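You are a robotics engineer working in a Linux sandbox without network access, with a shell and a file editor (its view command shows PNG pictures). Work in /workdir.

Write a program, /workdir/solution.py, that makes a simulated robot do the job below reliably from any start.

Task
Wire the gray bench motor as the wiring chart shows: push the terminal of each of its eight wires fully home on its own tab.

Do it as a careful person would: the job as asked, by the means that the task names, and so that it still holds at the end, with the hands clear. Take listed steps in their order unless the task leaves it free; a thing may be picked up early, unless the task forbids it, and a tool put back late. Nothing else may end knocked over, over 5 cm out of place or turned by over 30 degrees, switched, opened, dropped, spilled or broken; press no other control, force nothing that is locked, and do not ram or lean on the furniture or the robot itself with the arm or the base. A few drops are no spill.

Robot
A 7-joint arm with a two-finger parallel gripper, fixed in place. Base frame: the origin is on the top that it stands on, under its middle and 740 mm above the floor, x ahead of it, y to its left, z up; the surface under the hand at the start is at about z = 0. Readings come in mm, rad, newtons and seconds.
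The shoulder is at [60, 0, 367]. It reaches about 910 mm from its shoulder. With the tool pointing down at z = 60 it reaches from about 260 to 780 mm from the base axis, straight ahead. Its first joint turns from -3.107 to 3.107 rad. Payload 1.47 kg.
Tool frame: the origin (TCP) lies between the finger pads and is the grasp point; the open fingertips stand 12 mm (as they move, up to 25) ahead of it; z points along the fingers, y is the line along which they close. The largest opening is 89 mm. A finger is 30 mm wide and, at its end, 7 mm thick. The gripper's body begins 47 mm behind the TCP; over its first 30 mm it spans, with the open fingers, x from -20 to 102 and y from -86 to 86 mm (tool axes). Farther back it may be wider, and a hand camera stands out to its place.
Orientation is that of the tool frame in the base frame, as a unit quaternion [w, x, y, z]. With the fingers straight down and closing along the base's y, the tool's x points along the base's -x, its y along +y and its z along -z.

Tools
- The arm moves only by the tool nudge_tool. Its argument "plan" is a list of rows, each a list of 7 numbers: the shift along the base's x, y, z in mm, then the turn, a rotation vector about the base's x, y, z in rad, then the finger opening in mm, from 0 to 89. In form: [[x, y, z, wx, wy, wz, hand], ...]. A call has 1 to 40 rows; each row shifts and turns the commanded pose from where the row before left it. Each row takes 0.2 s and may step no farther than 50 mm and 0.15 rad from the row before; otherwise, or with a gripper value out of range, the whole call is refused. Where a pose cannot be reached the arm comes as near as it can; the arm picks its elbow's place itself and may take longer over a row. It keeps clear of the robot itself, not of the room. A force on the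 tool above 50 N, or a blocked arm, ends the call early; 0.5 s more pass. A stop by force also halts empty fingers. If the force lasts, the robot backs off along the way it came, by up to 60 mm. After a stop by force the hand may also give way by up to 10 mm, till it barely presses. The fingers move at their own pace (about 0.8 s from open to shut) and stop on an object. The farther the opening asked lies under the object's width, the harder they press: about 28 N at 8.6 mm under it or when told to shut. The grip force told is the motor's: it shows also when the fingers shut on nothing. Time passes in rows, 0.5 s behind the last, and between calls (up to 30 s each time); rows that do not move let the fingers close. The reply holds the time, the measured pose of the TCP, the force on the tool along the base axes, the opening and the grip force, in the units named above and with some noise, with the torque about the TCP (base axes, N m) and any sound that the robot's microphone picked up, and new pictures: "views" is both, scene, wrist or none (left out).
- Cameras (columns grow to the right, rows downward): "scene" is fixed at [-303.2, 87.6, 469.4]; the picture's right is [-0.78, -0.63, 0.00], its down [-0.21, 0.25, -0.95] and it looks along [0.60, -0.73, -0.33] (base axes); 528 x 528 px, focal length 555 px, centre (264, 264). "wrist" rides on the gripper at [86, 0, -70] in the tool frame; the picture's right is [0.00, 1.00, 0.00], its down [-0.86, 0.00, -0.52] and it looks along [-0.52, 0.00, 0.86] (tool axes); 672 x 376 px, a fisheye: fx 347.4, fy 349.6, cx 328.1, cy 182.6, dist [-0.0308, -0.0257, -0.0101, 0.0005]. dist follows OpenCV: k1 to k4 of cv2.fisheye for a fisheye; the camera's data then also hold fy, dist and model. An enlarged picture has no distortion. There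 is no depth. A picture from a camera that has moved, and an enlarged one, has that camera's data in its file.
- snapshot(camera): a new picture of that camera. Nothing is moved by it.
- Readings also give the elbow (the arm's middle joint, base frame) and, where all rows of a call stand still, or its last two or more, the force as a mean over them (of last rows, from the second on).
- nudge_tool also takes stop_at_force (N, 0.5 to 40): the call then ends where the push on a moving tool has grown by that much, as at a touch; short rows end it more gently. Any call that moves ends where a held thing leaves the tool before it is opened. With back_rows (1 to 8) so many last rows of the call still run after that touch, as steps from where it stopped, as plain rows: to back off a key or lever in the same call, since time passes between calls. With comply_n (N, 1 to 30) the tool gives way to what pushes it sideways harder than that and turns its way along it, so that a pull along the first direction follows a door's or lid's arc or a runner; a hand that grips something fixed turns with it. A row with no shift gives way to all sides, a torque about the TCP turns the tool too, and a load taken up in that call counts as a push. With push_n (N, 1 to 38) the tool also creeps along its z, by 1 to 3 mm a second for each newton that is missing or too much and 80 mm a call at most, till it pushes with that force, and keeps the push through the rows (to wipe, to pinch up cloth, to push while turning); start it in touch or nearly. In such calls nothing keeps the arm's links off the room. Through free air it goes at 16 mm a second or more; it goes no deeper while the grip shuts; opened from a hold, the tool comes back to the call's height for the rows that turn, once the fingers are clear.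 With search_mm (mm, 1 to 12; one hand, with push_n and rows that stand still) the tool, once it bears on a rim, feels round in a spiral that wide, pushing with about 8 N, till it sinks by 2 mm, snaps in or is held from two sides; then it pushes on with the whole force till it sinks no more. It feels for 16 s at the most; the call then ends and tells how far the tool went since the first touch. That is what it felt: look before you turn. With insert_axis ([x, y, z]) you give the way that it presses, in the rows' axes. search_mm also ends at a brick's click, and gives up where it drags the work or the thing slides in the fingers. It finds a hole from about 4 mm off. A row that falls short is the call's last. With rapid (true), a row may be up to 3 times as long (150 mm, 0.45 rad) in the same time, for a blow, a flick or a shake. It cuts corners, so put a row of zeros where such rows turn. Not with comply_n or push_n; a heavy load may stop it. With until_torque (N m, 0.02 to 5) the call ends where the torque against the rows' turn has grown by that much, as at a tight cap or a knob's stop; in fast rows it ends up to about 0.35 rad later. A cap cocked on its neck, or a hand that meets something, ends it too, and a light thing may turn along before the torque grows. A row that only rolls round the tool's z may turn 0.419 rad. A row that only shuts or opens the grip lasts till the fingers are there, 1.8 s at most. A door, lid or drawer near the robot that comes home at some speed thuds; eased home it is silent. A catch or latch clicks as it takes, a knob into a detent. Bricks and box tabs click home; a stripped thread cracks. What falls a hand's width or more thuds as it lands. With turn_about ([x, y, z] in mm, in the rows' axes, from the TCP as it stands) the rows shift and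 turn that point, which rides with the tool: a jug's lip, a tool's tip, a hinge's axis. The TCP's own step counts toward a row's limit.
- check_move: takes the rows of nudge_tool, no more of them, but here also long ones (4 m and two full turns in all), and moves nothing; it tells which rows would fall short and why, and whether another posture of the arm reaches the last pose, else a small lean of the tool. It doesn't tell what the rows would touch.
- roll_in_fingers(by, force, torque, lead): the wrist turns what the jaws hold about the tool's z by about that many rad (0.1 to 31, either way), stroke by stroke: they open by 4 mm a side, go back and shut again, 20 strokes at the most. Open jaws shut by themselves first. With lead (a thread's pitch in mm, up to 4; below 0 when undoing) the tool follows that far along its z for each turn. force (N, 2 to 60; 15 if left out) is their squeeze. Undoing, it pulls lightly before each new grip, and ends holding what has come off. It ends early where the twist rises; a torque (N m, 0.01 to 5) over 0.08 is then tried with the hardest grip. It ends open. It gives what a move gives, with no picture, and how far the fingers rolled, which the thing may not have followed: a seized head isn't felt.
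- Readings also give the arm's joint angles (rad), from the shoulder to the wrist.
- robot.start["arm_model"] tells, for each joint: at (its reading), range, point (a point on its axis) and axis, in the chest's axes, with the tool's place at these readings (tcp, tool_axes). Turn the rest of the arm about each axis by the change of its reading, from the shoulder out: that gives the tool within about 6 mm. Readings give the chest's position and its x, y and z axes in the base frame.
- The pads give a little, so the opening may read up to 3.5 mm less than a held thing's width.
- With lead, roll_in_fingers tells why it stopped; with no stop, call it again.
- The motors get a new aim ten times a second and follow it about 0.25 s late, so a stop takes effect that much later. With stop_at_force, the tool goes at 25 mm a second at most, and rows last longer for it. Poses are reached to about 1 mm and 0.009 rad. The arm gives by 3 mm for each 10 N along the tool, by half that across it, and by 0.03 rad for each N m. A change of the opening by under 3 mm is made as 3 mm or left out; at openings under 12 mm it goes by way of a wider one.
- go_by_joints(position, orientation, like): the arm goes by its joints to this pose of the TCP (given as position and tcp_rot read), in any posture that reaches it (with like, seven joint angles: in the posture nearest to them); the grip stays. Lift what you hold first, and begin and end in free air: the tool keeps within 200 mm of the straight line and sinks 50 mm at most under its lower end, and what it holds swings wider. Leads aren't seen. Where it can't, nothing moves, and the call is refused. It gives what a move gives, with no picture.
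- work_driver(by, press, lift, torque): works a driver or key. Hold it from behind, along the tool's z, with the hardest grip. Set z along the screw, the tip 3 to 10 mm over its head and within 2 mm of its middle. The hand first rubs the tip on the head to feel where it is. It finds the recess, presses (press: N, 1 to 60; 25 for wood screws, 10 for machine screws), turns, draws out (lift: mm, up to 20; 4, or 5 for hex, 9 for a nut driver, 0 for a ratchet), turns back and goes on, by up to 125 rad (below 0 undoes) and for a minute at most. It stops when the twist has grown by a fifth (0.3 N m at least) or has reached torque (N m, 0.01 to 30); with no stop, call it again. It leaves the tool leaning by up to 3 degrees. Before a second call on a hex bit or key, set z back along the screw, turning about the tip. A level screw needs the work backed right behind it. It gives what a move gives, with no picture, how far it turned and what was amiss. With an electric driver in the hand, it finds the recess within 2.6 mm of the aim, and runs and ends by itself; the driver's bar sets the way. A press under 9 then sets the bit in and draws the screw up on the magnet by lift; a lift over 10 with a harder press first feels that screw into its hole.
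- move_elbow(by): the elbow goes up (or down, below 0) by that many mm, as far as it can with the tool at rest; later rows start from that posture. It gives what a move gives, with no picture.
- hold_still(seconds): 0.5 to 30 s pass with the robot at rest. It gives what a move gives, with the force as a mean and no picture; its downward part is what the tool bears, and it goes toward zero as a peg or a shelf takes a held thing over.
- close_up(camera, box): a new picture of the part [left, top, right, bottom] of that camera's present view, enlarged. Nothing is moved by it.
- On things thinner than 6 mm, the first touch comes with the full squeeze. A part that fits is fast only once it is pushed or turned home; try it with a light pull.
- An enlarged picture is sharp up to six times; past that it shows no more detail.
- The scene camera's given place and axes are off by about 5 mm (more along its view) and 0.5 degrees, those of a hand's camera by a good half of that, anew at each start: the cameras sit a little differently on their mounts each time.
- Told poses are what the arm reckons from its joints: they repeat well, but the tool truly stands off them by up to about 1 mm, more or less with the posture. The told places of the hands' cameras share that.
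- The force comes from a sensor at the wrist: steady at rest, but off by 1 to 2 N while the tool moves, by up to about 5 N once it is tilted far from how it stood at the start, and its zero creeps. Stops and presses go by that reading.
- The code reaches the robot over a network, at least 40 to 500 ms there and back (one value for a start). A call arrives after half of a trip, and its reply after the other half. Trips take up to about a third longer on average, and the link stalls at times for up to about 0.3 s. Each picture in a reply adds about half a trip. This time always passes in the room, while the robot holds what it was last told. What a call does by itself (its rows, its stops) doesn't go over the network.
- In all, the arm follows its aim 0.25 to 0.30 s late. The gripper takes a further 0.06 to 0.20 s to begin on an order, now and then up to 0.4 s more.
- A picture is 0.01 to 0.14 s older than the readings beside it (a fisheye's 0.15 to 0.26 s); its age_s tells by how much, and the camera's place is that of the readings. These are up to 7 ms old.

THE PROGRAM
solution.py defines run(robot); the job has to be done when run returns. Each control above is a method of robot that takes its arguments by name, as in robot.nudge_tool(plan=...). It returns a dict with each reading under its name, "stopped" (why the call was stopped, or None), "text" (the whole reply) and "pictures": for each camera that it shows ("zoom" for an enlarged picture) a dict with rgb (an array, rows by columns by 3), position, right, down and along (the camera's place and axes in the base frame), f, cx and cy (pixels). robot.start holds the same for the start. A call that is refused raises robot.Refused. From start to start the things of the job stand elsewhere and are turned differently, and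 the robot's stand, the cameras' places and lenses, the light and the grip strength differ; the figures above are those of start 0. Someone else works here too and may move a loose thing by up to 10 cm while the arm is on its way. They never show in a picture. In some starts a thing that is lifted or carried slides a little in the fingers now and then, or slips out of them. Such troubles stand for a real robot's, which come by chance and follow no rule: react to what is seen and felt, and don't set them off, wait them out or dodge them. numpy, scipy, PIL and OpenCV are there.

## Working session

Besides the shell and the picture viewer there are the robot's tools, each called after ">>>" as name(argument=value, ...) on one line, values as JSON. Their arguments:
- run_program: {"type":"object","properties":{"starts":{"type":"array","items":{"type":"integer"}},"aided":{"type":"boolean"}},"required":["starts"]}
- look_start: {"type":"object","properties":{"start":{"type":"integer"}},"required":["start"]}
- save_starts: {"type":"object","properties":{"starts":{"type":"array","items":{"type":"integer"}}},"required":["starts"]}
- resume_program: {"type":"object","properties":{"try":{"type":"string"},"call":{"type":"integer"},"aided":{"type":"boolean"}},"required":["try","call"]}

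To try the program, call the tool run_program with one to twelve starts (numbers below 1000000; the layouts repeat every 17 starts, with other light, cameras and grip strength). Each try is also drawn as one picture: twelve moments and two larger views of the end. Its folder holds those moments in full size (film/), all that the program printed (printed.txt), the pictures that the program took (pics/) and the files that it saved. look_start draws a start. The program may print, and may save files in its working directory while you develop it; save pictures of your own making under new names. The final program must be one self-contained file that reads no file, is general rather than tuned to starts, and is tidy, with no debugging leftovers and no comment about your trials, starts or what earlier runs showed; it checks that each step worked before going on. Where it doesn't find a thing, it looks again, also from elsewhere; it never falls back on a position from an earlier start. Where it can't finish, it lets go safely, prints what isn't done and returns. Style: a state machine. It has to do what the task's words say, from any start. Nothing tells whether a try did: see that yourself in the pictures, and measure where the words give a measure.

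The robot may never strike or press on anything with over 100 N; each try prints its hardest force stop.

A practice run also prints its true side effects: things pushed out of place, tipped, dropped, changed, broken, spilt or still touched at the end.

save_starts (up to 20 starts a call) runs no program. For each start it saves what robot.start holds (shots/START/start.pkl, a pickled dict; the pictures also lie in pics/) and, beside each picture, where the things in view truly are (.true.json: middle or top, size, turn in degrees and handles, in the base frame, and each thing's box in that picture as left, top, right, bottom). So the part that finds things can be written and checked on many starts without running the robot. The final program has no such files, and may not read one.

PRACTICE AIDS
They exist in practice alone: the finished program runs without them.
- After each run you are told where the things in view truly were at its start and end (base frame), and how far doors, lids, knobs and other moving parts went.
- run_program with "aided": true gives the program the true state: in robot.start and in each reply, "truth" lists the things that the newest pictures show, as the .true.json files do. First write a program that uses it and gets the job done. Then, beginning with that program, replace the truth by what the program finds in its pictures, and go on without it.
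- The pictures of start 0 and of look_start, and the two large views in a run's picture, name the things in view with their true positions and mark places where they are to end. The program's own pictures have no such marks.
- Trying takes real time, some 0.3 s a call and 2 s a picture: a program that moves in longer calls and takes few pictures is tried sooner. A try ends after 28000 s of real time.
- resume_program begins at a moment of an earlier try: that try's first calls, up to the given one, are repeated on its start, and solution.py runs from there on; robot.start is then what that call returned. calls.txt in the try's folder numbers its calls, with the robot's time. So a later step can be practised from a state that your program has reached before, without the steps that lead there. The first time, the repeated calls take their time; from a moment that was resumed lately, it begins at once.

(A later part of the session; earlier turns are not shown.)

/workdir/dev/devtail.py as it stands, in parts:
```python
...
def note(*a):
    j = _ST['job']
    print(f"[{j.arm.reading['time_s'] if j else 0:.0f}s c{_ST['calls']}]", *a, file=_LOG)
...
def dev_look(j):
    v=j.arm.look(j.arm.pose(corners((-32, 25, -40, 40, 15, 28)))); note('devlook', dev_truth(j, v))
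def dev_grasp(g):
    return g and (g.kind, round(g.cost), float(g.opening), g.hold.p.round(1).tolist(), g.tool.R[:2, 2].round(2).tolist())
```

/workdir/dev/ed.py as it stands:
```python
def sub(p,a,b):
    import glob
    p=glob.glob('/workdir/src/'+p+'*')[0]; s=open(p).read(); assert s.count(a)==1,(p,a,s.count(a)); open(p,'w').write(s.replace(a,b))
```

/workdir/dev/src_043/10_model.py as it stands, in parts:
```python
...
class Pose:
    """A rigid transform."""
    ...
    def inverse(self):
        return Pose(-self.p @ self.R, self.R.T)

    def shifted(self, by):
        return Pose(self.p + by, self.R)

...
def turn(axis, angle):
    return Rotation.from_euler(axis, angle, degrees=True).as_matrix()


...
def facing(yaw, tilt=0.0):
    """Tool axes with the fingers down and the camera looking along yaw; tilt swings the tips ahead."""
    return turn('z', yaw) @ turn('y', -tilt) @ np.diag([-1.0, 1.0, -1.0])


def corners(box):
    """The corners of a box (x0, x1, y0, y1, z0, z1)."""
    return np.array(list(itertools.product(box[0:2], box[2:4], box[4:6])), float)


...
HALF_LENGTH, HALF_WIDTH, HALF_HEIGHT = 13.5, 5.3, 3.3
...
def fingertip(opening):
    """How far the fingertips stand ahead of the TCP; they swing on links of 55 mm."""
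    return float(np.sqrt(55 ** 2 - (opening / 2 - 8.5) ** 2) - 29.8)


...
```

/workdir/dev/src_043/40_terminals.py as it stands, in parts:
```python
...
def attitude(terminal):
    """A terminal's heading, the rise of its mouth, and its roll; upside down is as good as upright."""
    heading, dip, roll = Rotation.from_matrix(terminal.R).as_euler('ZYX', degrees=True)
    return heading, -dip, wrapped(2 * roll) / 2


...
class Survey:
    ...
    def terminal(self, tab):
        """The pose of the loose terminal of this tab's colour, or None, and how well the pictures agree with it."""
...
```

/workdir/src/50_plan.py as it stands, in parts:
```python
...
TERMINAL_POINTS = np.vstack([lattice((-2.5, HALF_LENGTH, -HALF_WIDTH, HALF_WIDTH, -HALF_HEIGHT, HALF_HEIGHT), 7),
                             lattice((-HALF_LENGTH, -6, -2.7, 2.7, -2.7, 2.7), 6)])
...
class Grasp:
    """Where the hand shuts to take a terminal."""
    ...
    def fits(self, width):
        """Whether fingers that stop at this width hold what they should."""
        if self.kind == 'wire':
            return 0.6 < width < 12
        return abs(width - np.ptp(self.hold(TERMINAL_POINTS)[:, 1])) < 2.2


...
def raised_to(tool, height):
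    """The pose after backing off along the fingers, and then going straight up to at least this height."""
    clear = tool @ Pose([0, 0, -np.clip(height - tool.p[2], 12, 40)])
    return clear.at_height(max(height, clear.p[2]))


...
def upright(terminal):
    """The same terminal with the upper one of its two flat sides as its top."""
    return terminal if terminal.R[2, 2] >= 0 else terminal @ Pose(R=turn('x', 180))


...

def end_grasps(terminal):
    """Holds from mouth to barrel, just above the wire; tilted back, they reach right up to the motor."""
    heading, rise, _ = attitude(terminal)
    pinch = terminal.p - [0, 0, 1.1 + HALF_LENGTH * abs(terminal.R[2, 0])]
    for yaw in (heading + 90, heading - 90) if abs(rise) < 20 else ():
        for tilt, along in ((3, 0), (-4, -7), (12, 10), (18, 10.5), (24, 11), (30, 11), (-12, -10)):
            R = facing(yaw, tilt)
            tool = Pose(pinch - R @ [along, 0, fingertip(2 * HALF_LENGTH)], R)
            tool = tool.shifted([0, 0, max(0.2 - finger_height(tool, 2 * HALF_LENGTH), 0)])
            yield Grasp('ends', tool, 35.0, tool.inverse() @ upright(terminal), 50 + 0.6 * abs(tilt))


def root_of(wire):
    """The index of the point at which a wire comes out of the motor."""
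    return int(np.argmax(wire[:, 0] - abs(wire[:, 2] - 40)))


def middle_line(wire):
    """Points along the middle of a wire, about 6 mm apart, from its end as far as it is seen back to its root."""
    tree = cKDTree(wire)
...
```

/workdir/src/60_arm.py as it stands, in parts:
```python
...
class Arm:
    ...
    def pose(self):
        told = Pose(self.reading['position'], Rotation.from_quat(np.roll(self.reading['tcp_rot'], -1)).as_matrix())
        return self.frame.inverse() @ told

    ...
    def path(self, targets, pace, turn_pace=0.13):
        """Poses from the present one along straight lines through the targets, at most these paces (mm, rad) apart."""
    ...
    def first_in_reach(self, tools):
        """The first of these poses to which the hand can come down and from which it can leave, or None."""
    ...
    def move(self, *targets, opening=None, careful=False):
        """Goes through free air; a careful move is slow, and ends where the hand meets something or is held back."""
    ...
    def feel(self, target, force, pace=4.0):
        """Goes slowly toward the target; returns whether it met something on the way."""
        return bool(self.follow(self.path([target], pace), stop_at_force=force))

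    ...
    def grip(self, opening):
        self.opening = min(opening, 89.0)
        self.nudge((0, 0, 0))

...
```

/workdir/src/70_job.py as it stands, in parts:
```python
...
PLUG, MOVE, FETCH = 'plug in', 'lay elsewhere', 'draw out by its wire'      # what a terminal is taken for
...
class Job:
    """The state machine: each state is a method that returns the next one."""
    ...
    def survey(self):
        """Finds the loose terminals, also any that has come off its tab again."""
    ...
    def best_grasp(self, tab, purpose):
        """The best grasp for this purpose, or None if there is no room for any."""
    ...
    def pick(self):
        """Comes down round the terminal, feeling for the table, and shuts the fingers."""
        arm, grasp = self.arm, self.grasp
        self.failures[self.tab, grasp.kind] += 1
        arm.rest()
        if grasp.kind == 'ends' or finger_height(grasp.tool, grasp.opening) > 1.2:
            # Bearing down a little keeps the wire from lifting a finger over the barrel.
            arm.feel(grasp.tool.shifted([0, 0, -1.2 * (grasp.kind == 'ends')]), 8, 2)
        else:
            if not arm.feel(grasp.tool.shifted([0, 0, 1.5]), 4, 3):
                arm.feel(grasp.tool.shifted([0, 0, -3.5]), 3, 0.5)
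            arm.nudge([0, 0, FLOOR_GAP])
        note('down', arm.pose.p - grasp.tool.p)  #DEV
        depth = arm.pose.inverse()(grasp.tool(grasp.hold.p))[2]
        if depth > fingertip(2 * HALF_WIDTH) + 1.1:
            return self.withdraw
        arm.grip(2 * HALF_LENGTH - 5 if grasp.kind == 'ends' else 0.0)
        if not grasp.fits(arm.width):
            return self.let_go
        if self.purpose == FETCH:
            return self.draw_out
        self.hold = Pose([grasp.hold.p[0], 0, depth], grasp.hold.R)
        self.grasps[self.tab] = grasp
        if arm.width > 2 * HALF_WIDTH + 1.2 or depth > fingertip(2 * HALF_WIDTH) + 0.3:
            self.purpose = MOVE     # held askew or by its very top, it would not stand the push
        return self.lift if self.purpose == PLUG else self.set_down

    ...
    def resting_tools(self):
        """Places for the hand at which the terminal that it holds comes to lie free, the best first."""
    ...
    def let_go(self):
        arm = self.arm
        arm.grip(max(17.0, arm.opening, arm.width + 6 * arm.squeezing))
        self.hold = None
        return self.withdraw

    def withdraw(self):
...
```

View /workdir/v/a.png

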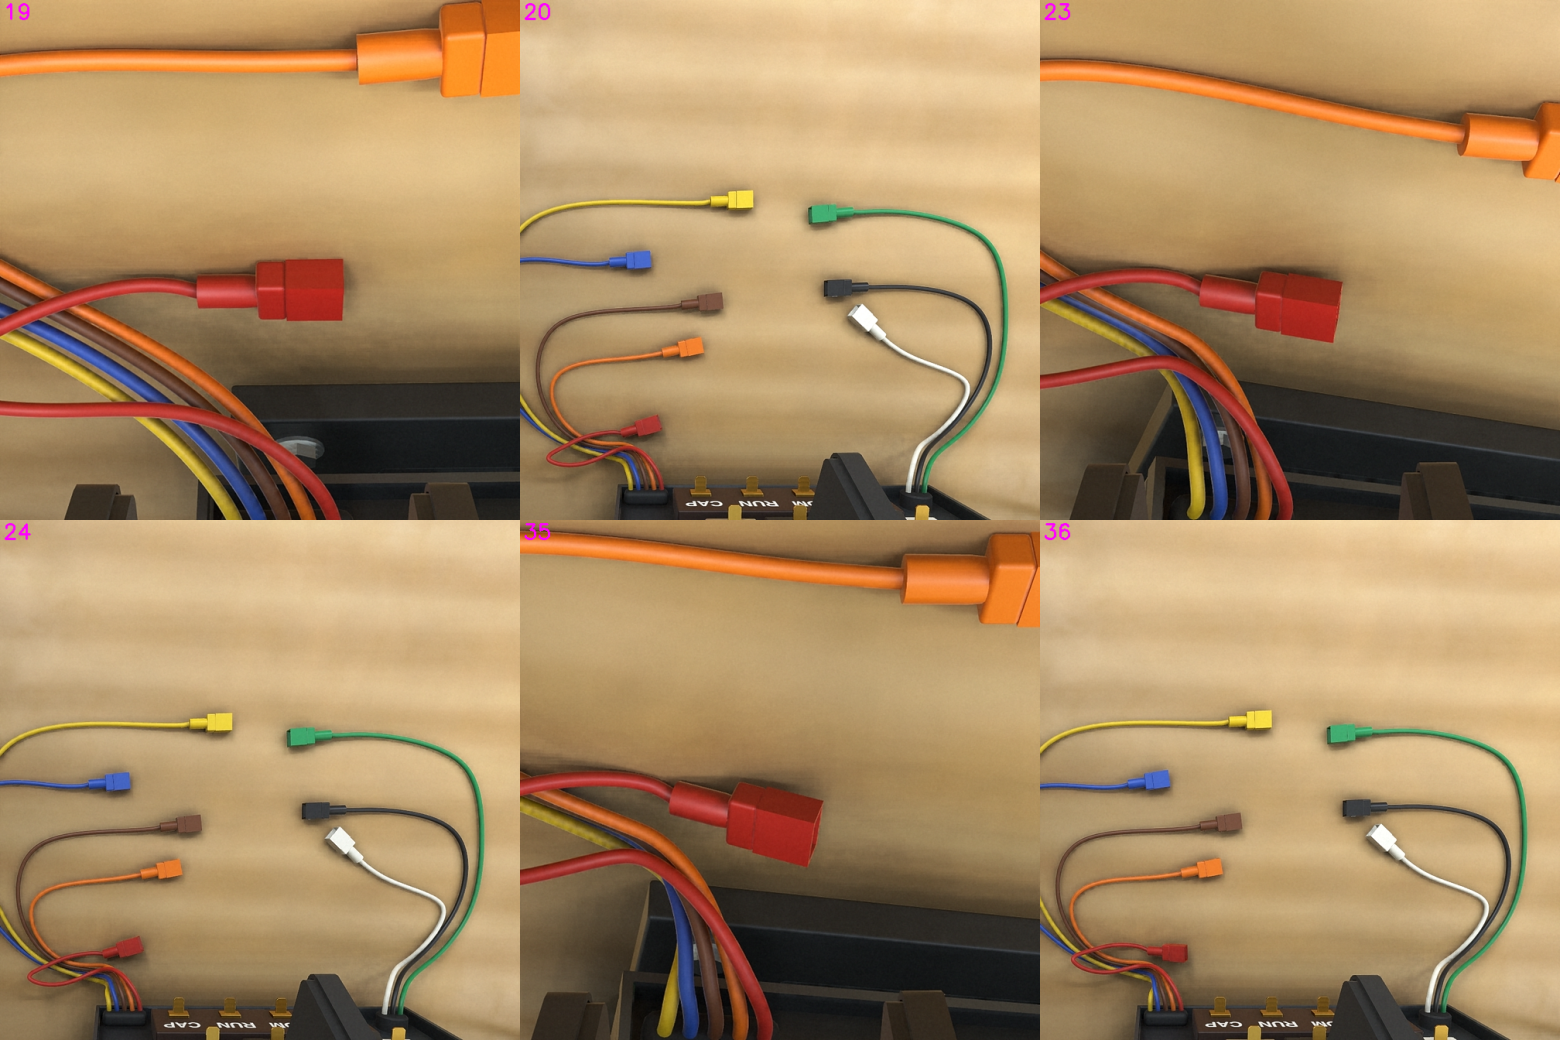

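```bash
cd /workdir; cat > dev/es.py <<'E'
import glob,re,sys,collections
rows=[]
for d in sorted(sum([glob.glob('runs/'+p) for p in sys.argv[1:]],[])):
    try: L=open(d+'/log.txt').read().split('\n')
    except: continue
    if any('INJECT' in l for l in L): continue
    cur=None
    for l in L:
        m=re.search(r"\] replan (\d) \w+ \('(\w+)', (\d+), (\S+), \[(.*?)\], \[(.*?)\]",l)
        if m:
            cur=None
            if m[2]=='ends':
                cur=dict(run=d[5:],lay=int(d.split('start')[1])%17,tab=int(m[1]),cost=int(m[3]),lean=round(sum(float(x)**2 for x in m[6].split(','))**.5,1),res='miss',w=None); rows.append(cur)
        if cur:
            m=re.match(r'\s+c\d+ n1 w\d+ .*\] (\S+) (\S+) j',l)
            if m and cur['w'] is None and cur.get('down'): cur['w']=(float(m[1]),float(m[2]))
            if '] down' in l: cur['down']=1
            if '== set_down' in l: cur['res']='ok'
            if 'BLOCKED' in l and cur['res']=='ok': cur['res']='drop'
            if '== survey' in l: cur=None
for k in ('lean','tab','lay'):
    c=collections.defaultdict(collections.Counter)
    for r in rows: c[r[k]][r['res']]+=1
    print(k,{a:dict(b) for a,b in sorted(c.items())})
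for r in rows:
    if r['res']!='ok': print(*r.values())
E
python dev/es.py '02[4-9]*' '03*' '04*'; cat dev/e_common.py | head -40; sed -n 95,135p src/10_model.py
```

```text
lean {0.1: {'ok': 5}, 0.2: {'ok': 24, 'drop': 2}, 0.3: {'ok': 35, 'drop': 2}, 0.4: {'miss': 7, 'ok': 14}, 0.5: {'ok': 11, 'drop': 1, 'miss': 4}}
tab {2: {'ok': 49, 'miss': 11, 'drop': 3}, 3: {'ok': 1}, 4: {'ok': 1}, 5: {'ok': 37, 'drop': 2}, 6: {'ok': 1}}
lay {0: {'ok': 5}, 1: {'ok': 3, 'drop': 1}, 2: {'ok': 13}, 4: {'ok': 12, 'miss': 2}, 6: {'ok': 5}, 8: {'ok': 2}, 9: {'ok': 6}, 10: {'ok': 1}, 11: {'ok': 4}, 12: {'ok': 1}, 13: {'ok': 1}, 14: {'ok': 7, 'drop': 3}, 15: {'ok': 15, 'drop': 1, 'miss': 5}, 16: {'ok': 14, 'miss': 4}}
024_start33 16 2 70 0.4 miss (22.1, 2.0) 1
024_start33 16 2 160 0.4 miss (22.1, 0.7) 1
026_start49 15 2 99 0.5 drop (26.8, 12.7) 1
042_start201 14 5 72 0.3 drop (27.5, 14.9) 1
042_start201 14 2 64 0.2 drop (27.2, 14.3) 1
042_start208 4 2 95 0.5 miss (23.7, 8.5) 1
045_start303 14 5 70 0.3 drop (27.6, 13.5) 1
045_start305 16 2 70 0.4 miss (21.6, 6.8) 1
045_start307 1 2 74 0.2 drop (27.2, 16.0) 1
045_start310 4 2 105 0.5 miss (23.2, 6.9) 1
046_start406 15 2 95 0.4 miss (21.6, 0.4) 1
046_start406 15 2 185 0.4 miss (24.8, 7.0) 1
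046_start406 15 2 272 0.5 miss (24.3, 5.5) 1
046_start406 15 2 362 0.4 miss (23.2, 3.3) 1
046_start406 15 2 466 0.5 miss (22.4, 1.3) 1
046_start407 16 2 70 0.4 miss (24.8, 7.7) 1

def t_all(j):
    j.robot.snapshot(camera='wrist'); return {t['name']:t for t in j.robot.truth}
def t_frame(j):
    T={t['name']:t for t in j.robot.truth}
    w=np.array(max(T['white motor wire']['corners'],key=lambda p:p[2])); r=np.array(max(T['yellow motor wire']['corners'],key=lambda p:p[2]))
    H=round((bearing(w-r)-90)/90)*90; R=turn('z',H); o=w-R@[4.5,82.5,0]; o[2]=0
    return Pose(o,R)
def t_term(j,T,name,near):
    t=T[name+' spade terminal']; p=j.arm.frame.inverse()(t['centre']); h=t['yaw']+90-bearing(j.arm.frame.R[:,0]); h=wrapped(2*h,2*near)/2
    return Pose(p,turn('z',h)),f"({p[0]:.0f},{p[1]:.0f},{p[2]:.0f}) h{h:.0f} t{t['tilt']} top{t['foot_top_z'][1]:.0f}"
TAB_BLADE = np.vstack([corners((-8.1, 0, -3.05, 3.05, -0.45, 0.45)), corners((-9.55, -9.5, -2, 2, -0.25, 0.25))])
TAB_STRAP = corners((0, 0.05, 0, 30, -1.7, 1.7)) + TABS[6]
MOTOR_BOXES = [(5, 170, -105, 105, 25, 132), (25, 170, -125, 125, 0, 165), (-1, 6, -62, 72, 43, 125)]

# A terminal's frame lies at its middle, with x toward its mouth and y across its width.
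HALF_LENGTH, HALF_WIDTH, HALF_HEIGHT = 13.5, 5.3, 3.3
SLEEVE = corners((-2.5, HALF_LENGTH, -HALF_WIDTH, HALF_WIDTH, -HALF_HEIGHT, HALF_HEIGHT))
BARREL = np.array([turn('x', angle) @ [x, 3.2, 0] for x in (-HALF_LENGTH, -2.5) for angle in range(0, 360, 30)])


def fingertip(opening):
    """How far the fingertips stand ahead of the TCP; they swing on links of 55 mm."""
    return float(np.sqrt(55 ** 2 - (opening / 2 - 8.5) ** 2) - 29.8)


def hand_boxes(opening):
    """The hand as boxes in the tool frame; the first two are the finger plates."""
    half, tip = opening / 2, fingertip(opening)
    one_side = [(15, half, half + 7, tip - 37, tip),
                (7.5, half + 7, half + 14, tip - 37, tip - 5),
                (14, half + 1, half + 17, -47, tip - 35),
                (8, half + 17, half + 27, -47, tip - 39),
                (8, half + 27, half + 39, -47, tip - 48),
                (8, half + 27, min(52 + 0.9 * half, 87), -70, tip - 57)]
    boxes = [(-x, x, *sorted((side * y0, side * y1)), z0, z1)
             for x, y0, y1, z0, z1 in one_side for side in (1, -1)]
    body = [(-22, 22, -43, 43, -77, -47), (-14, 14, -51, 51, -110, -47), (-30, 30, -37, 37, -240, -77),
            (-42, 42, -22, 22, -240, -77), (-22, 22, -48, 48, -240, -110), (-55, -30, -15, 15, -120, -81)]
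    camera = [(69, 103, -22, 22, -96, -61), (34, 85, -6, 6, -140, -85)]
    return np.array(boxes + body + camera)


# ---------------------------------------------------------------- cameras

class View:
    """A picture with the pose of its camera and, for the wrist camera, of the hand in front of it."""

    def __init__(self, picture, camera, tool=None, opening=None):
        self.picture, self.camera, self.tool, self.opening = picture, camera, tool, opening
        self.rgb = picture['rgb']
        self.height, self.width = self.rgb.shape[:2]
```

```bash
cd /workdir; grep -n "def facing" -A6 src/10_model.py; grep -n "def attitude" -A8 src/*.py; python - <<'E'
import sys; sys.path.insert(0,'dev')
from ed import sub
s=open('src/50_plan.py').read()
a=s.index('def end_grasps'); b=s.index('def root_of')
sub('50',s[a:b],'''def end_grasps(terminal):
    """Holds by the sleeve's two ends, which reach right up to the motor.

    The hand is tilted, so that one finger rests on the barrel and its corner hangs down beside it.
    """
    heading, rise, _ = attitude(terminal)
    pinch = terminal(SLEEVE.mean(axis=0))
    for side, tilt, share in itertools.product((90, -90), (*range(6, 40, 6), -18, -24, -30), (1, 0.5)):
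        R = turn('z', heading) @ turn('y', -rise * share) @ facing(side, tilt)
        for along in (7, 10):
            tool = Pose(pinch - R @ [along * np.sign(tilt), 0, fingertip(SLEEVE_LENGTH) + BARREL_RADIUS], R)
            hold = tool.inverse() @ upright(terminal)
            bite = fingertip(SLEEVE_LENGTH) - np.sort(hold(SLEEVE)[:, 2])[1]
            if bite > 1.4 and R[2, 2] < -0.75:
                cost = 40 + 40 * max(2.5 - bite, 0) + along + 0.5 * abs(tilt) + abs(rise) * (1 - share)
                yield Grasp('ends', tool, SLEEVE_LENGTH + 7, hold, cost)


''')
sub('50',"np.ptp(self.hold(TERMINAL_POINTS)[:, 1])","np.ptp(self.hold(SLEEVE)[:, 1])")
sub('10','''SLEEVE = corners((-2.5, HALF_LENGTH,''','''SLEEVE_LENGTH, BARREL_RADIUS = 16.0, 3.2
SLEEVE = corners((-2.5, HALF_LENGTH,''')
sub('10','''BARREL = np.array([turn('x', angle) @ [x, 3.2, 0] for x in (-HALF_LENGTH, -2.5) for angle in range(0, 360, 30)])''',
'''BARREL = np.array([turn('x', angle) @ [x, BARREL_RADIUS, 0]
                   for x in (-HALF_LENGTH, -2.5) for angle in range(0, 360, 30)])''')
sub('70','''            # Bearing down a little keeps the wire from lifting a finger over the barrel.
            arm.feel(grasp.tool.shifted([0, 0, -1.2 * (grasp.kind == 'ends')]), 8, 2)
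''','''            arm.feel(grasp.tool.shifted([0, 0, -1.5 * (grasp.kind == 'ends')]), 8, 2)
''')
sub('70',"if depth > fingertip(2 * HALF_WIDTH) + 1.1:","if depth > max(fingertip(2 * HALF_WIDTH), grasp.hold.p[2]) + 1.1:")
sub('70',"arm.grip(2 * HALF_LENGTH - 5 if grasp.kind == 'ends' else 0.0)","arm.grip(SLEEVE_LENGTH - 6 if grasp.kind == 'ends' else 0.0)")
E
cat > dev/ends_exp.py <<'E'
def DEVMAIN(j):
    st=j.find_motor
    while st!=j.choose: st=st()
    arm=j.arm
    Job.possible_grasps=lambda self,tab,purpose: list(end_grasps(self.loose[tab]))
    for rep in range(3):
        for tab in (2,5) if rep<2 else (2,):
            if tab not in j.loose: continue
            j.failures.clear()
            j.tab,j.purpose,j.grasp=tab,MOVE,j.best_grasp(tab,MOVE)
            if not j.grasp: note('RES',tab,'nograsp'); continue
            try:
                st=j.approach
                while st in (j.approach,j.part_wires,j.pick): note('==',st.__name__,tab); st=st()
                w0,f0=arm.width,arm.reading['grip_force']
                if st==j.set_down:
                    rest=arm.first_in_reach(j.resting_tools()) or j.grasp.tool
                    h=arm.pose.p[2]+12; up=raised_to(arm.pose,h)
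                    arm.move(up,raised_to(rest,h),careful=True)
                    if rep==0: dev_look(j)
                    arm.move(up,j.grasp.tool@Pose([0,0,-6]),careful=True); w1=arm.width; arm.feel(j.grasp.tool,4,3)
                    note('RES',tab,'ok',w0,f0,w1,dev_grasp(j.grasp))
                else: note('RES',tab,'miss',w0,f0,dev_grasp(j.grasp))
            except Blocked as e: note('RES',tab,'drop',w0,f0,dev_grasp(j.grasp),str(e)[:60])
            j.let_go(); j.withdraw(); j.survey()
E
dev/build.sh dev dev/ends_exp.py
```

```text
71:def facing(yaw, tilt=0.0):
72-    """Tool axes with the fingers down and the camera looking along yaw; tilt swings the tips ahead."""
73-    return turn('z', yaw) @ turn('y', -tilt) @ np.diag([-1.0, 1.0, -1.0])
74-
75-
76-def corners(box):
77-    """The corners of a box (x0, x1, y0, y1, z0, z1)."""
src/40_terminals.py:83:def attitude(terminal):
src/40_terminals.py-84-    """A terminal's heading, the rise of its mouth, and its roll; upside down is as good as upright."""
src/40_terminals.py-85-    heading, dip, roll = Rotation.from_matrix(terminal.R).as_euler('ZYX', degrees=True)
src/40_terminals.py-86-    return heading, -dip, wrapped(2 * roll) / 2
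src/40_terminals.py-87-
src/40_terminals.py-88-
src/40_terminals.py-89-def is_flat(terminal):
src/40_terminals.py-90-    """Whether a fitted pose differs from lying flat by no more than the fit's noise."""
src/40_terminals.py-91-    _, rise, roll = attitude(terminal)
1797 solution.py
```

>>> run_program(starts=[406,423,412,429,407,424,405,409,400,410], aided=false)

```text
start 406: the program ran to its end; ended at 279 s after 212 calls; force stops 0; side effects: none; picture: runs/047_start406/film.png
truly, at the start (base frame, mm): white motor wire middle [319.0, -406.0, 12.0]; white spade terminal middle [313.0, -465.0, 3.0], turned -174.0 degrees; black motor wire middle [292.0, -382.0, 9.0]; black spade terminal middle [239.0, -449.0, 3.0], turned -178.0 degrees; green motor wire middle [266.0, -374.0, 7.0]; green spade terminal middle [191.0, -461.0, 3.0], turned -175.0 degrees; red motor wire middle [341.0, -612.0, 21.0]; red spade terminal middle [335.0, -584.0, 3.0], turned 0.0 degrees; orange motor wire middle [314.0, -611.0, 10.0]; orange spade terminal middle [280.0, -557.0, 3.0], turned 5.0 degrees; brown motor wire middle [294.0, -618.0, 8.0]; brown spade terminal middle [249.0, -544.0, 3.0], turned 0.0 degrees; blue motor wire middle [281.0, -655.0, 7.0]; blue spade terminal middle [222.0, -593.0, 3.0], turned 3.0 degrees; yellow motor wire middle [253.0, -637.0, 7.0]; yellow spade terminal middle [183.0, -527.0, 3.0], turned 2.0 degrees
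truly, at the end (base frame, mm): white motor wire middle [320.0, -406.0, 12.0]; white spade terminal middle [314.0, -464.0, 3.0], turned -174.0 degrees; black motor wire middle [293.0, -382.0, 9.0]; black spade terminal middle [239.0, -449.0, 3.0], turned -178.0 degrees; green motor wire middle [266.0, -374.0, 7.0]; green spade terminal middle [191.0, -461.0, 3.0], turned -175.0 degrees; red motor wire middle [335.0, -610.0, 18.0]; red spade terminal middle [336.0, -584.0, 5.0], turned -25.0 degrees; orange motor wire middle [320.0, -611.0, 9.0]; orange spade terminal middle [280.0, -557.0, 3.0], turned 13.0 degrees; brown motor wire middle [304.0, -615.0, 9.0]; brown spade terminal middle [249.0, -545.0, 3.0], turned 10.0 degrees; blue motor wire middle [282.0, -655.0, 7.0]; blue spade terminal middle [222.0, -593.0, 3.0], turned 3.0 degrees; yellow motor wire middle [254.0, -637.0, 7.0]; yellow spade terminal middle [183.0, -527.0, 3.0], turned 2.0 degrees

start 423: the program ran to its end; ended at 303 s after 217 calls; force stops 0; side effects: none; picture: runs/047_start423/film.png
truly, at the start (base frame, mm): white motor wire middle [319.0, -406.0, 12.0]; white spade terminal middle [313.0, -465.0, 3.0], turned -174.0 degrees; black motor wire middle [292.0, -382.0, 9.0]; black spade terminal middle [239.0, -449.0, 3.0], turned -178.0 degrees; green motor wire middle [266.0, -374.0, 7.0]; green spade terminal middle [191.0, -461.0, 3.0], turned -175.0 degrees; red motor wire middle [341.0, -612.0, 21.0]; red spade terminal middle [335.0, -584.0, 3.0], turned 0.0 degrees; orange motor wire middle [314.0, -611.0, 10.0]; orange spade terminal middle [280.0, -557.0, 3.0], turned 5.0 degrees; brown motor wire middle [294.0, -618.0, 8.0]; brown spade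 terminal middle [249.0, -544.0, 3.0], turned 0.0 degrees; blue motor wire middle [281.0, -655.0, 7.0]; blue spade terminal middle [222.0, -593.0, 3.0], turned 3.0 degrees; yellow motor wire middle [253.0, -637.0, 7.0]; yellow spade terminal middle [183.0, -527.0, 3.0], turned 2.0 degrees
truly, at the end (base frame, mm): white motor wire middle [313.0, -409.0, 12.0]; white spade terminal middle [313.0, -460.0, 3.0], turned -160.0 degrees; black motor wire middle [296.0, -381.0, 9.0]; black spade terminal middle [239.0, -448.0, 3.0], turned 176.0 degrees; green motor wire middle [266.0, -374.0, 8.0]; green spade terminal middle [191.0, -461.0, 3.0], turned -175.0 degrees; red motor wire middle [338.0, -608.0, 17.0]; red spade terminal middle [340.0, -581.0, 5.0], turned -15.0 degrees; orange motor wire middle [322.0, -610.0, 8.0]; orange spade terminal middle [280.0, -557.0, 3.0], turned 14.0 degrees; brown motor wire middle [305.0, -615.0, 8.0]; brown spade terminal middle [249.0, -545.0, 3.0], turned 10.0 degrees; blue motor wire middle [283.0, -655.0, 7.0]; blue spade terminal middle [222.0, -593.0, 3.0], turned 3.0 degrees; yellow motor wire middle [255.0, -637.0, 6.0]; yellow spade terminal middle [183.0, -527.0, 3.0], turned 2.0 degrees

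start 412: the program ran to its end; ended at 352 s after 210 calls; force stops 0; side effects: none; picture: runs/047_start412/film.png
truly, at the start (base frame, mm): white motor wire middle [258.0, -361.0, 12.0]; white spade terminal middle [231.0, -422.0, 3.0], turned 178.0 degrees; black motor wire middle [252.0, -317.0, 9.0]; black spade terminal middle [207.0, -370.0, 3.0], turned -173.0 degrees; green motor wire middle [226.0, -307.0, 8.0]; green spade terminal middle [159.0, -380.0, 3.0], turned 179.0 degrees; red motor wire middle [293.0, -564.0, 22.0]; red spade terminal middle [284.0, -538.0, 3.0], turned 4.0 degrees; orange motor wire middle [260.0, -549.0, 10.0]; orange spade terminal middle [227.0, -483.0, 3.0], turned -6.0 degrees; brown motor wire middle [250.0, -588.0, 8.0]; brown spade terminal middle [208.0, -535.0, 3.0], turned 2.0 degrees; blue motor wire middle [230.0, -589.0, 7.0]; blue spade terminal middle [166.0, -504.0, 3.0], turned 4.0 degrees; yellow motor wire middle [203.0, -600.0, 6.0]; yellow spade terminal middle [104.0, -506.0, 3.0], turned -2.0 degrees
truly, at the end (base frame, mm): white motor wire middle [259.0, -360.0, 12.0]; white spade terminal middle [235.0, -421.0, 3.0], turned 179.0 degrees; black motor wire middle [263.0, -316.0, 9.0]; black spade terminal middle [208.0, -368.0, 3.0], turned 171.0 degrees; green motor wire middle [236.0, -306.0, 7.0]; green spade terminal middle [159.0, -380.0, 3.0], turned 171.0 degrees; red motor wire middle [285.0, -563.0, 21.0]; red spade terminal middle [276.0, -549.0, 6.0], turned -46.0 degrees; orange motor wire middle [265.0, -549.0, 9.0]; orange spade terminal middle [227.0, -483.0, 3.0], turned 0.0 degrees; brown motor wire middle [256.0, -587.0, 7.0]; brown spade terminal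 middle [208.0, -535.0, 3.0], turned 6.0 degrees; blue motor wire middle [234.0, -589.0, 7.0]; blue spade terminal middle [166.0, -505.0, 3.0], turned 4.0 degrees; yellow motor wire middle [205.0, -599.0, 6.0]; yellow spade terminal middle [104.0, -506.0, 3.0], turned -2.0 degrees

start 429: the program ran to its end; ended at 288 s after 212 calls; force stops 0; side effects: none; picture: runs/047_start429/film.png
truly, at the start (base frame, mm): white motor wire middle [258.0, -361.0, 12.0]; white spade terminal middle [231.0, -422.0, 3.0], turned 178.0 degrees; black motor wire middle [252.0, -317.0, 9.0]; black spade terminal middle [208.0, -370.0, 3.0], turned -173.0 degrees; green motor wire middle [226.0, -306.0, 8.0]; green spade terminal middle [159.0, -380.0, 3.0], turned 179.0 degrees; red motor wire middle [293.0, -564.0, 22.0]; red spade terminal middle [284.0, -538.0, 3.0], turned 4.0 degrees; orange motor wire middle [260.0, -549.0, 10.0]; orange spade terminal middle [227.0, -483.0, 3.0], turned -6.0 degrees; brown motor wire middle [250.0, -587.0, 8.0]; brown spade terminal middle [208.0, -535.0, 3.0], turned 2.0 degrees; blue motor wire middle [230.0, -589.0, 7.0]; blue spade terminal middle [166.0, -504.0, 3.0], turned 4.0 degrees; yellow motor wire middle [203.0, -600.0, 6.0]; yellow spade terminal middle [104.0, -506.0, 3.0], turned -2.0 degrees
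truly, at the end (base frame, mm): white motor wire middle [258.0, -361.0, 12.0]; white spade terminal middle [232.0, -423.0, 3.0], turned 178.0 degrees; black motor wire middle [261.0, -316.0, 9.0]; black spade terminal middle [208.0, -369.0, 3.0], turned 175.0 degrees; green motor wire middle [234.0, -306.0, 7.0]; green spade terminal middle [159.0, -380.0, 3.0], turned 174.0 degrees; red motor wire middle [282.0, -557.0, 22.0]; red spade terminal middle [271.0, -544.0, 4.0], turned -52.0 degrees; orange motor wire middle [266.0, -550.0, 9.0]; orange spade terminal middle [227.0, -483.0, 3.0], turned 2.0 degrees; brown motor wire middle [257.0, -587.0, 8.0]; brown spade terminal middle [208.0, -535.0, 3.0], turned 7.0 degrees; blue motor wire middle [233.0, -589.0, 7.0]; blue spade terminal middle [166.0, -504.0, 3.0], turned 4.0 degrees; yellow motor wire middle [204.0, -599.0, 6.0]; yellow spade terminal middle [104.0, -506.0, 3.0], turned -2.0 degrees

start 407: the program ran to its end; ended at 287 s after 212 calls; force stops 0; side effects: none; picture: runs/047_start407/film.png
truly, at the start (base frame, mm): white motor wire middle [282.0, -393.0, 12.0]; white spade terminal middle [272.0, -442.0, 3.0], turned 176.0 degrees; black motor wire middle [250.0, -372.0, 9.0]; black spade terminal middle [199.0, -431.0, 3.0], turned 177.0 degrees; green motor wire middle [224.0, -368.0, 8.0]; green spade terminal middle [152.0, -454.0, 3.0], turned -179.0 degrees; red motor wire middle [272.0, -578.0, 12.0]; red spade terminal middle [276.0, -530.0, 3.0], turned 4.0 degrees; orange motor wire middle [259.0, -607.0, 10.0]; orange spade terminal middle [233.0, -550.0, 3.0], turned -6.0 degrees; brown motor wire middle [248.0, -635.0, 8.0]; brown spade terminal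 middle [203.0, -579.0, 3.0], turned -4.0 degrees; blue motor wire middle [231.0, -634.0, 7.0]; blue spade terminal middle [174.0, -546.0, 3.0], turned 4.0 degrees; yellow motor wire middle [210.0, -657.0, 6.0]; yellow spade terminal middle [128.0, -567.0, 3.0], turned -8.0 degrees
truly, at the end (base frame, mm): white motor wire middle [282.0, -393.0, 12.0]; white spade terminal middle [274.0, -442.0, 3.0], turned 178.0 degrees; black motor wire middle [250.0, -372.0, 10.0]; black spade terminal middle [199.0, -430.0, 3.0], turned 175.0 degrees; green motor wire middle [227.0, -367.0, 8.0]; green spade terminal middle [152.0, -453.0, 3.0], turned 176.0 degrees; red motor wire middle [265.0, -577.0, 12.0]; red spade terminal middle [266.0, -529.0, 3.0], turned -44.0 degrees; orange motor wire middle [259.0, -607.0, 10.0]; orange spade terminal middle [233.0, -550.0, 3.0], turned -6.0 degrees; brown motor wire middle [248.0, -635.0, 8.0]; brown spade terminal middle [203.0, -579.0, 3.0], turned -4.0 degrees; blue motor wire middle [231.0, -634.0, 7.0]; blue spade terminal middle [174.0, -546.0, 3.0], turned 4.0 degrees; yellow motor wire middle [210.0, -657.0, 6.0]; yellow spade terminal middle [128.0, -567.0, 3.0], turned -8.0 degrees

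start 424: the program ran to its end; ended at 343 s after 213 calls; force stops 0; side effects: none; picture: runs/047_start424/film.png
truly, at the start (base frame, mm): white motor wire middle [282.0, -393.0, 12.0]; white spade terminal middle [272.0, -442.0, 3.0], turned 176.0 degrees; black motor wire middle [250.0, -372.0, 9.0]; black spade terminal middle [199.0, -431.0, 3.0], turned 177.0 degrees; green motor wire middle [224.0, -368.0, 8.0]; green spade terminal middle [152.0, -454.0, 3.0], turned -179.0 degrees; red motor wire middle [272.0, -578.0, 12.0]; red spade terminal middle [276.0, -530.0, 3.0], turned 4.0 degrees; orange motor wire middle [259.0, -607.0, 10.0]; orange spade terminal middle [233.0, -550.0, 3.0], turned -6.0 degrees; brown motor wire middle [248.0, -635.0, 8.0]; brown spade terminal middle [203.0, -579.0, 3.0], turned -4.0 degrees; blue motor wire middle [231.0, -634.0, 7.0]; blue spade terminal middle [174.0, -546.0, 3.0], turned 4.0 degrees; yellow motor wire middle [210.0, -657.0, 6.0]; yellow spade terminal middle [128.0, -567.0, 3.0], turned -8.0 degrees
truly, at the end (base frame, mm): white motor wire middle [276.0, -393.0, 12.0]; white spade terminal middle [272.0, -436.0, 3.0], turned -164.0 degrees; black motor wire middle [254.0, -371.0, 9.0]; black spade terminal middle [199.0, -430.0, 3.0], turned 172.0 degrees; green motor wire middle [227.0, -368.0, 8.0]; green spade terminal middle [152.0, -454.0, 3.0], turned -179.0 degrees; red motor wire middle [268.0, -580.0, 13.0]; red spade terminal middle [277.0, -536.0, 3.0], turned -44.0 degrees; orange motor wire middle [259.0, -606.0, 10.0]; orange spade terminal middle [233.0, -550.0, 3.0], turned -6.0 degrees; brown motor wire middle [248.0, -635.0, 8.0]; brown spade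 terminal middle [203.0, -579.0, 3.0], turned -4.0 degrees; blue motor wire middle [231.0, -634.0, 7.0]; blue spade terminal middle [174.0, -546.0, 3.0], turned 4.0 degrees; yellow motor wire middle [210.0, -657.0, 6.0]; yellow spade terminal middle [128.0, -567.0, 3.0], turned -8.0 degrees

start 405: the program ran to its end; ended at 405 s after 225 calls; force stops 1, the hardest at 50 N; side effects: none; picture: runs/047_start405/film.png
truly, at the start (base frame, mm): white motor wire middle [331.0, -341.0, 12.0]; white spade terminal middle [325.0, -389.0, 3.0], turned -180.0 degrees; black motor wire middle [298.0, -331.0, 9.0]; black spade terminal middle [253.0, -400.0, 3.0], turned -175.0 degrees; green motor wire middle [277.0, -312.0, 8.0]; green spade terminal middle [212.0, -393.0, 3.0], turned -179.0 degrees; red motor wire middle [318.0, -538.0, 13.0]; red spade terminal middle [311.0, -493.0, 3.0], turned -8.0 degrees; orange motor wire middle [312.0, -564.0, 10.0]; orange spade terminal middle [281.0, -514.0, 3.0], turned -3.0 degrees; brown motor wire middle [295.0, -571.0, 8.0]; brown spade terminal middle [248.0, -499.0, 3.0], turned 5.0 degrees; blue motor wire middle [278.0, -598.0, 7.0]; blue spade terminal middle [217.0, -527.0, 3.0], turned -2.0 degrees; yellow motor wire middle [263.0, -622.0, 6.0]; yellow spade terminal middle [184.0, -547.0, 3.0], turned -5.0 degrees
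truly, at the end (base frame, mm): white motor wire middle [331.0, -342.0, 12.0]; white spade terminal middle [325.0, -391.0, 3.0], turned -177.0 degrees; black motor wire middle [312.0, -322.0, 9.0]; black spade terminal middle [260.0, -382.0, 3.0], turned 173.0 degrees; green motor wire middle [286.0, -312.0, 8.0]; green spade terminal middle [212.0, -393.0, 3.0], turned 176.0 degrees; red motor wire middle [318.0, -538.0, 13.0]; red spade terminal middle [313.0, -494.0, 3.0], turned -18.0 degrees; orange motor wire middle [312.0, -564.0, 10.0]; orange spade terminal middle [281.0, -514.0, 3.0], turned -3.0 degrees; brown motor wire middle [295.0, -571.0, 8.0]; brown spade terminal middle [248.0, -499.0, 3.0], turned 5.0 degrees; blue motor wire middle [278.0, -598.0, 7.0]; blue spade terminal middle [217.0, -527.0, 3.0], turned -2.0 degrees; yellow motor wire middle [263.0, -622.0, 6.0]; yellow spade terminal middle [184.0, -547.0, 3.0], turned -5.0 degrees

start 409: the program ran to its end; ended at 303 s after 208 calls; force stops 0; side effects: none; picture: runs/047_start409/film.png
truly, at the start (base frame, mm): white motor wire middle [323.0, -389.0, 12.0]; white spade terminal middle [294.0, -432.0, 3.0], turned 176.0 degrees; black motor wire middle [305.0, -372.0, 9.0]; black spade terminal middle [262.0, -431.0, 3.0], turned 178.0 degrees; green motor wire middle [266.0, -381.0, 8.0]; green spade terminal middle [190.0, -475.0, 3.0], turned 176.0 degrees; red motor wire middle [339.0, -614.0, 19.0]; red spade terminal middle [314.0, -597.0, 3.0], turned 7.0 degrees; orange motor wire middle [317.0, -619.0, 10.0]; orange spade terminal middle [285.0, -575.0, 3.0], turned 0.0 degrees; brown motor wire middle [297.0, -629.0, 8.0]; brown spade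 terminal middle [248.0, -565.0, 3.0], turned 2.0 degrees; blue motor wire middle [279.0, -653.0, 7.0]; blue spade terminal middle [218.0, -589.0, 3.0], turned -5.0 degrees; yellow motor wire middle [262.0, -652.0, 6.0]; yellow spade terminal middle [175.0, -553.0, 3.0], turned 2.0 degrees
truly, at the end (base frame, mm): white motor wire middle [320.0, -388.0, 12.0]; white spade terminal middle [283.0, -430.0, 3.0], turned 170.0 degrees; black motor wire middle [313.0, -371.0, 9.0]; black spade terminal middle [263.0, -430.0, 3.0], turned 168.0 degrees; green motor wire middle [277.0, -379.0, 8.0]; green spade terminal middle [190.0, -474.0, 3.0], turned 164.0 degrees; red motor wire middle [331.0, -611.0, 17.0]; red spade terminal middle [305.0, -590.0, 4.0], turned 2.0 degrees; orange motor wire middle [317.0, -619.0, 10.0]; orange spade terminal middle [285.0, -575.0, 3.0], turned 0.0 degrees; brown motor wire middle [297.0, -629.0, 8.0]; brown spade terminal middle [248.0, -565.0, 3.0], turned 2.0 degrees; blue motor wire middle [279.0, -653.0, 7.0]; blue spade terminal middle [218.0, -589.0, 3.0], turned -5.0 degrees; yellow motor wire middle [262.0, -652.0, 6.0]; yellow spade terminal middle [175.0, -553.0, 3.0], turned 2.0 degrees

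start 400: the program ran to its end; ended at 277 s after 215 calls; force stops 0; side effects: none; picture: runs/047_start400/film.png
truly, at the start (base frame, mm): white motor wire middle [334.0, -434.0, 13.0]; white spade terminal middle [325.0, -474.0, 3.0], turned 179.0 degrees; black motor wire middle [310.0, -411.0, 9.0]; black spade terminal middle [267.0, -456.0, 3.0], turned -175.0 degrees; green motor wire middle [280.0, -394.0, 8.0]; green spade terminal middle [194.0, -451.0, 3.0], turned 178.0 degrees; red motor wire middle [320.0, -630.0, 13.0]; red spade terminal middle [325.0, -583.0, 3.0], turned -8.0 degrees; orange motor wire middle [312.0, -670.0, 10.0]; orange spade terminal middle [273.0, -632.0, 3.0], turned 0.0 degrees; brown motor wire middle [296.0, -668.0, 9.0]; brown spade terminal middle [244.0, -591.0, 3.0], turned -5.0 degrees; blue motor wire middle [285.0, -703.0, 7.0]; blue spade terminal middle [235.0, -635.0, 3.0], turned -2.0 degrees; yellow motor wire middle [255.0, -719.0, 6.0]; yellow spade terminal middle [154.0, -646.0, 3.0], turned -5.0 degrees
truly, at the end (base frame, mm): white motor wire middle [335.0, -434.0, 13.0]; white spade terminal middle [326.0, -474.0, 3.0], turned 179.0 degrees; black motor wire middle [310.0, -411.0, 9.0]; black spade terminal middle [267.0, -456.0, 3.0], turned -175.0 degrees; green motor wire middle [280.0, -394.0, 8.0]; green spade terminal middle [194.0, -451.0, 3.0], turned 178.0 degrees; red motor wire middle [319.0, -628.0, 12.0]; red spade terminal middle [326.0, -580.0, 3.0], turned -21.0 degrees; orange motor wire middle [312.0, -670.0, 10.0]; orange spade terminal middle [273.0, -632.0, 3.0], turned 0.0 degrees; brown motor wire middle [296.0, -668.0, 9.0]; brown spade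 terminal middle [244.0, -591.0, 3.0], turned -5.0 degrees; blue motor wire middle [285.0, -703.0, 7.0]; blue spade terminal middle [235.0, -635.0, 3.0], turned -2.0 degrees; yellow motor wire middle [255.0, -719.0, 6.0]; yellow spade terminal middle [154.0, -646.0, 3.0], turned -5.0 degrees

start 410: the program ran to its end; ended at 293 s after 197 calls; force stops 0; side effects: none; picture: runs/047_start410/film.png
truly, at the start (base frame, mm): white motor wire middle [447.0, 273.0, 12.0]; white spade terminal middle [500.0, 259.0, 3.0], turned -88.0 degrees; black motor wire middle [428.0, 248.0, 9.0]; black spade terminal middle [493.0, 202.0, 3.0], turned -88.0 degrees; green motor wire middle [405.0, 218.0, 8.0]; green spade terminal middle [471.0, 128.0, 3.0], turned -90.0 degrees; red motor wire middle [637.0, 274.0, 13.0]; red spade terminal middle [592.0, 271.0, 3.0], turned 97.0 degrees; orange motor wire middle [676.0, 265.0, 10.0]; orange spade terminal middle [646.0, 226.0, 3.0], turned 89.0 degrees; brown motor wire middle [661.0, 240.0, 9.0]; brown spade terminal middle [582.0, 200.0, 3.0], turned 87.0 degrees; blue motor wire middle [703.0, 233.0, 7.0]; blue spade terminal middle [636.0, 178.0, 3.0], turned 90.0 degrees; yellow motor wire middle [695.0, 220.0, 6.0]; yellow spade terminal middle [585.0, 160.0, 3.0], turned 98.0 degrees
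truly, at the end (base frame, mm): white motor wire middle [448.0, 272.0, 12.0]; white spade terminal middle [500.0, 260.0, 3.0], turned -83.0 degrees; black motor wire middle [427.0, 251.0, 9.0]; black spade terminal middle [493.0, 202.0, 3.0], turned -92.0 degrees; green motor wire middle [405.0, 218.0, 8.0]; green spade terminal middle [471.0, 128.0, 3.0], turned -90.0 degrees; red motor wire middle [638.0, 274.0, 13.0]; red spade terminal middle [592.0, 265.0, 3.0], turned 104.0 degrees; orange motor wire middle [676.0, 265.0, 10.0]; orange spade terminal middle [646.0, 226.0, 3.0], turned 89.0 degrees; brown motor wire middle [661.0, 240.0, 9.0]; brown spade terminal middle [582.0, 200.0, 3.0], turned 87.0 degrees; blue motor wire middle [703.0, 233.0, 7.0]; blue spade terminal middle [636.0, 178.0, 3.0], turned 90.0 degrees; yellow motor wire middle [695.0, 220.0, 6.0]; yellow spade terminal middle [585.0, 160.0, 3.0], turned 98.0 degrees
```

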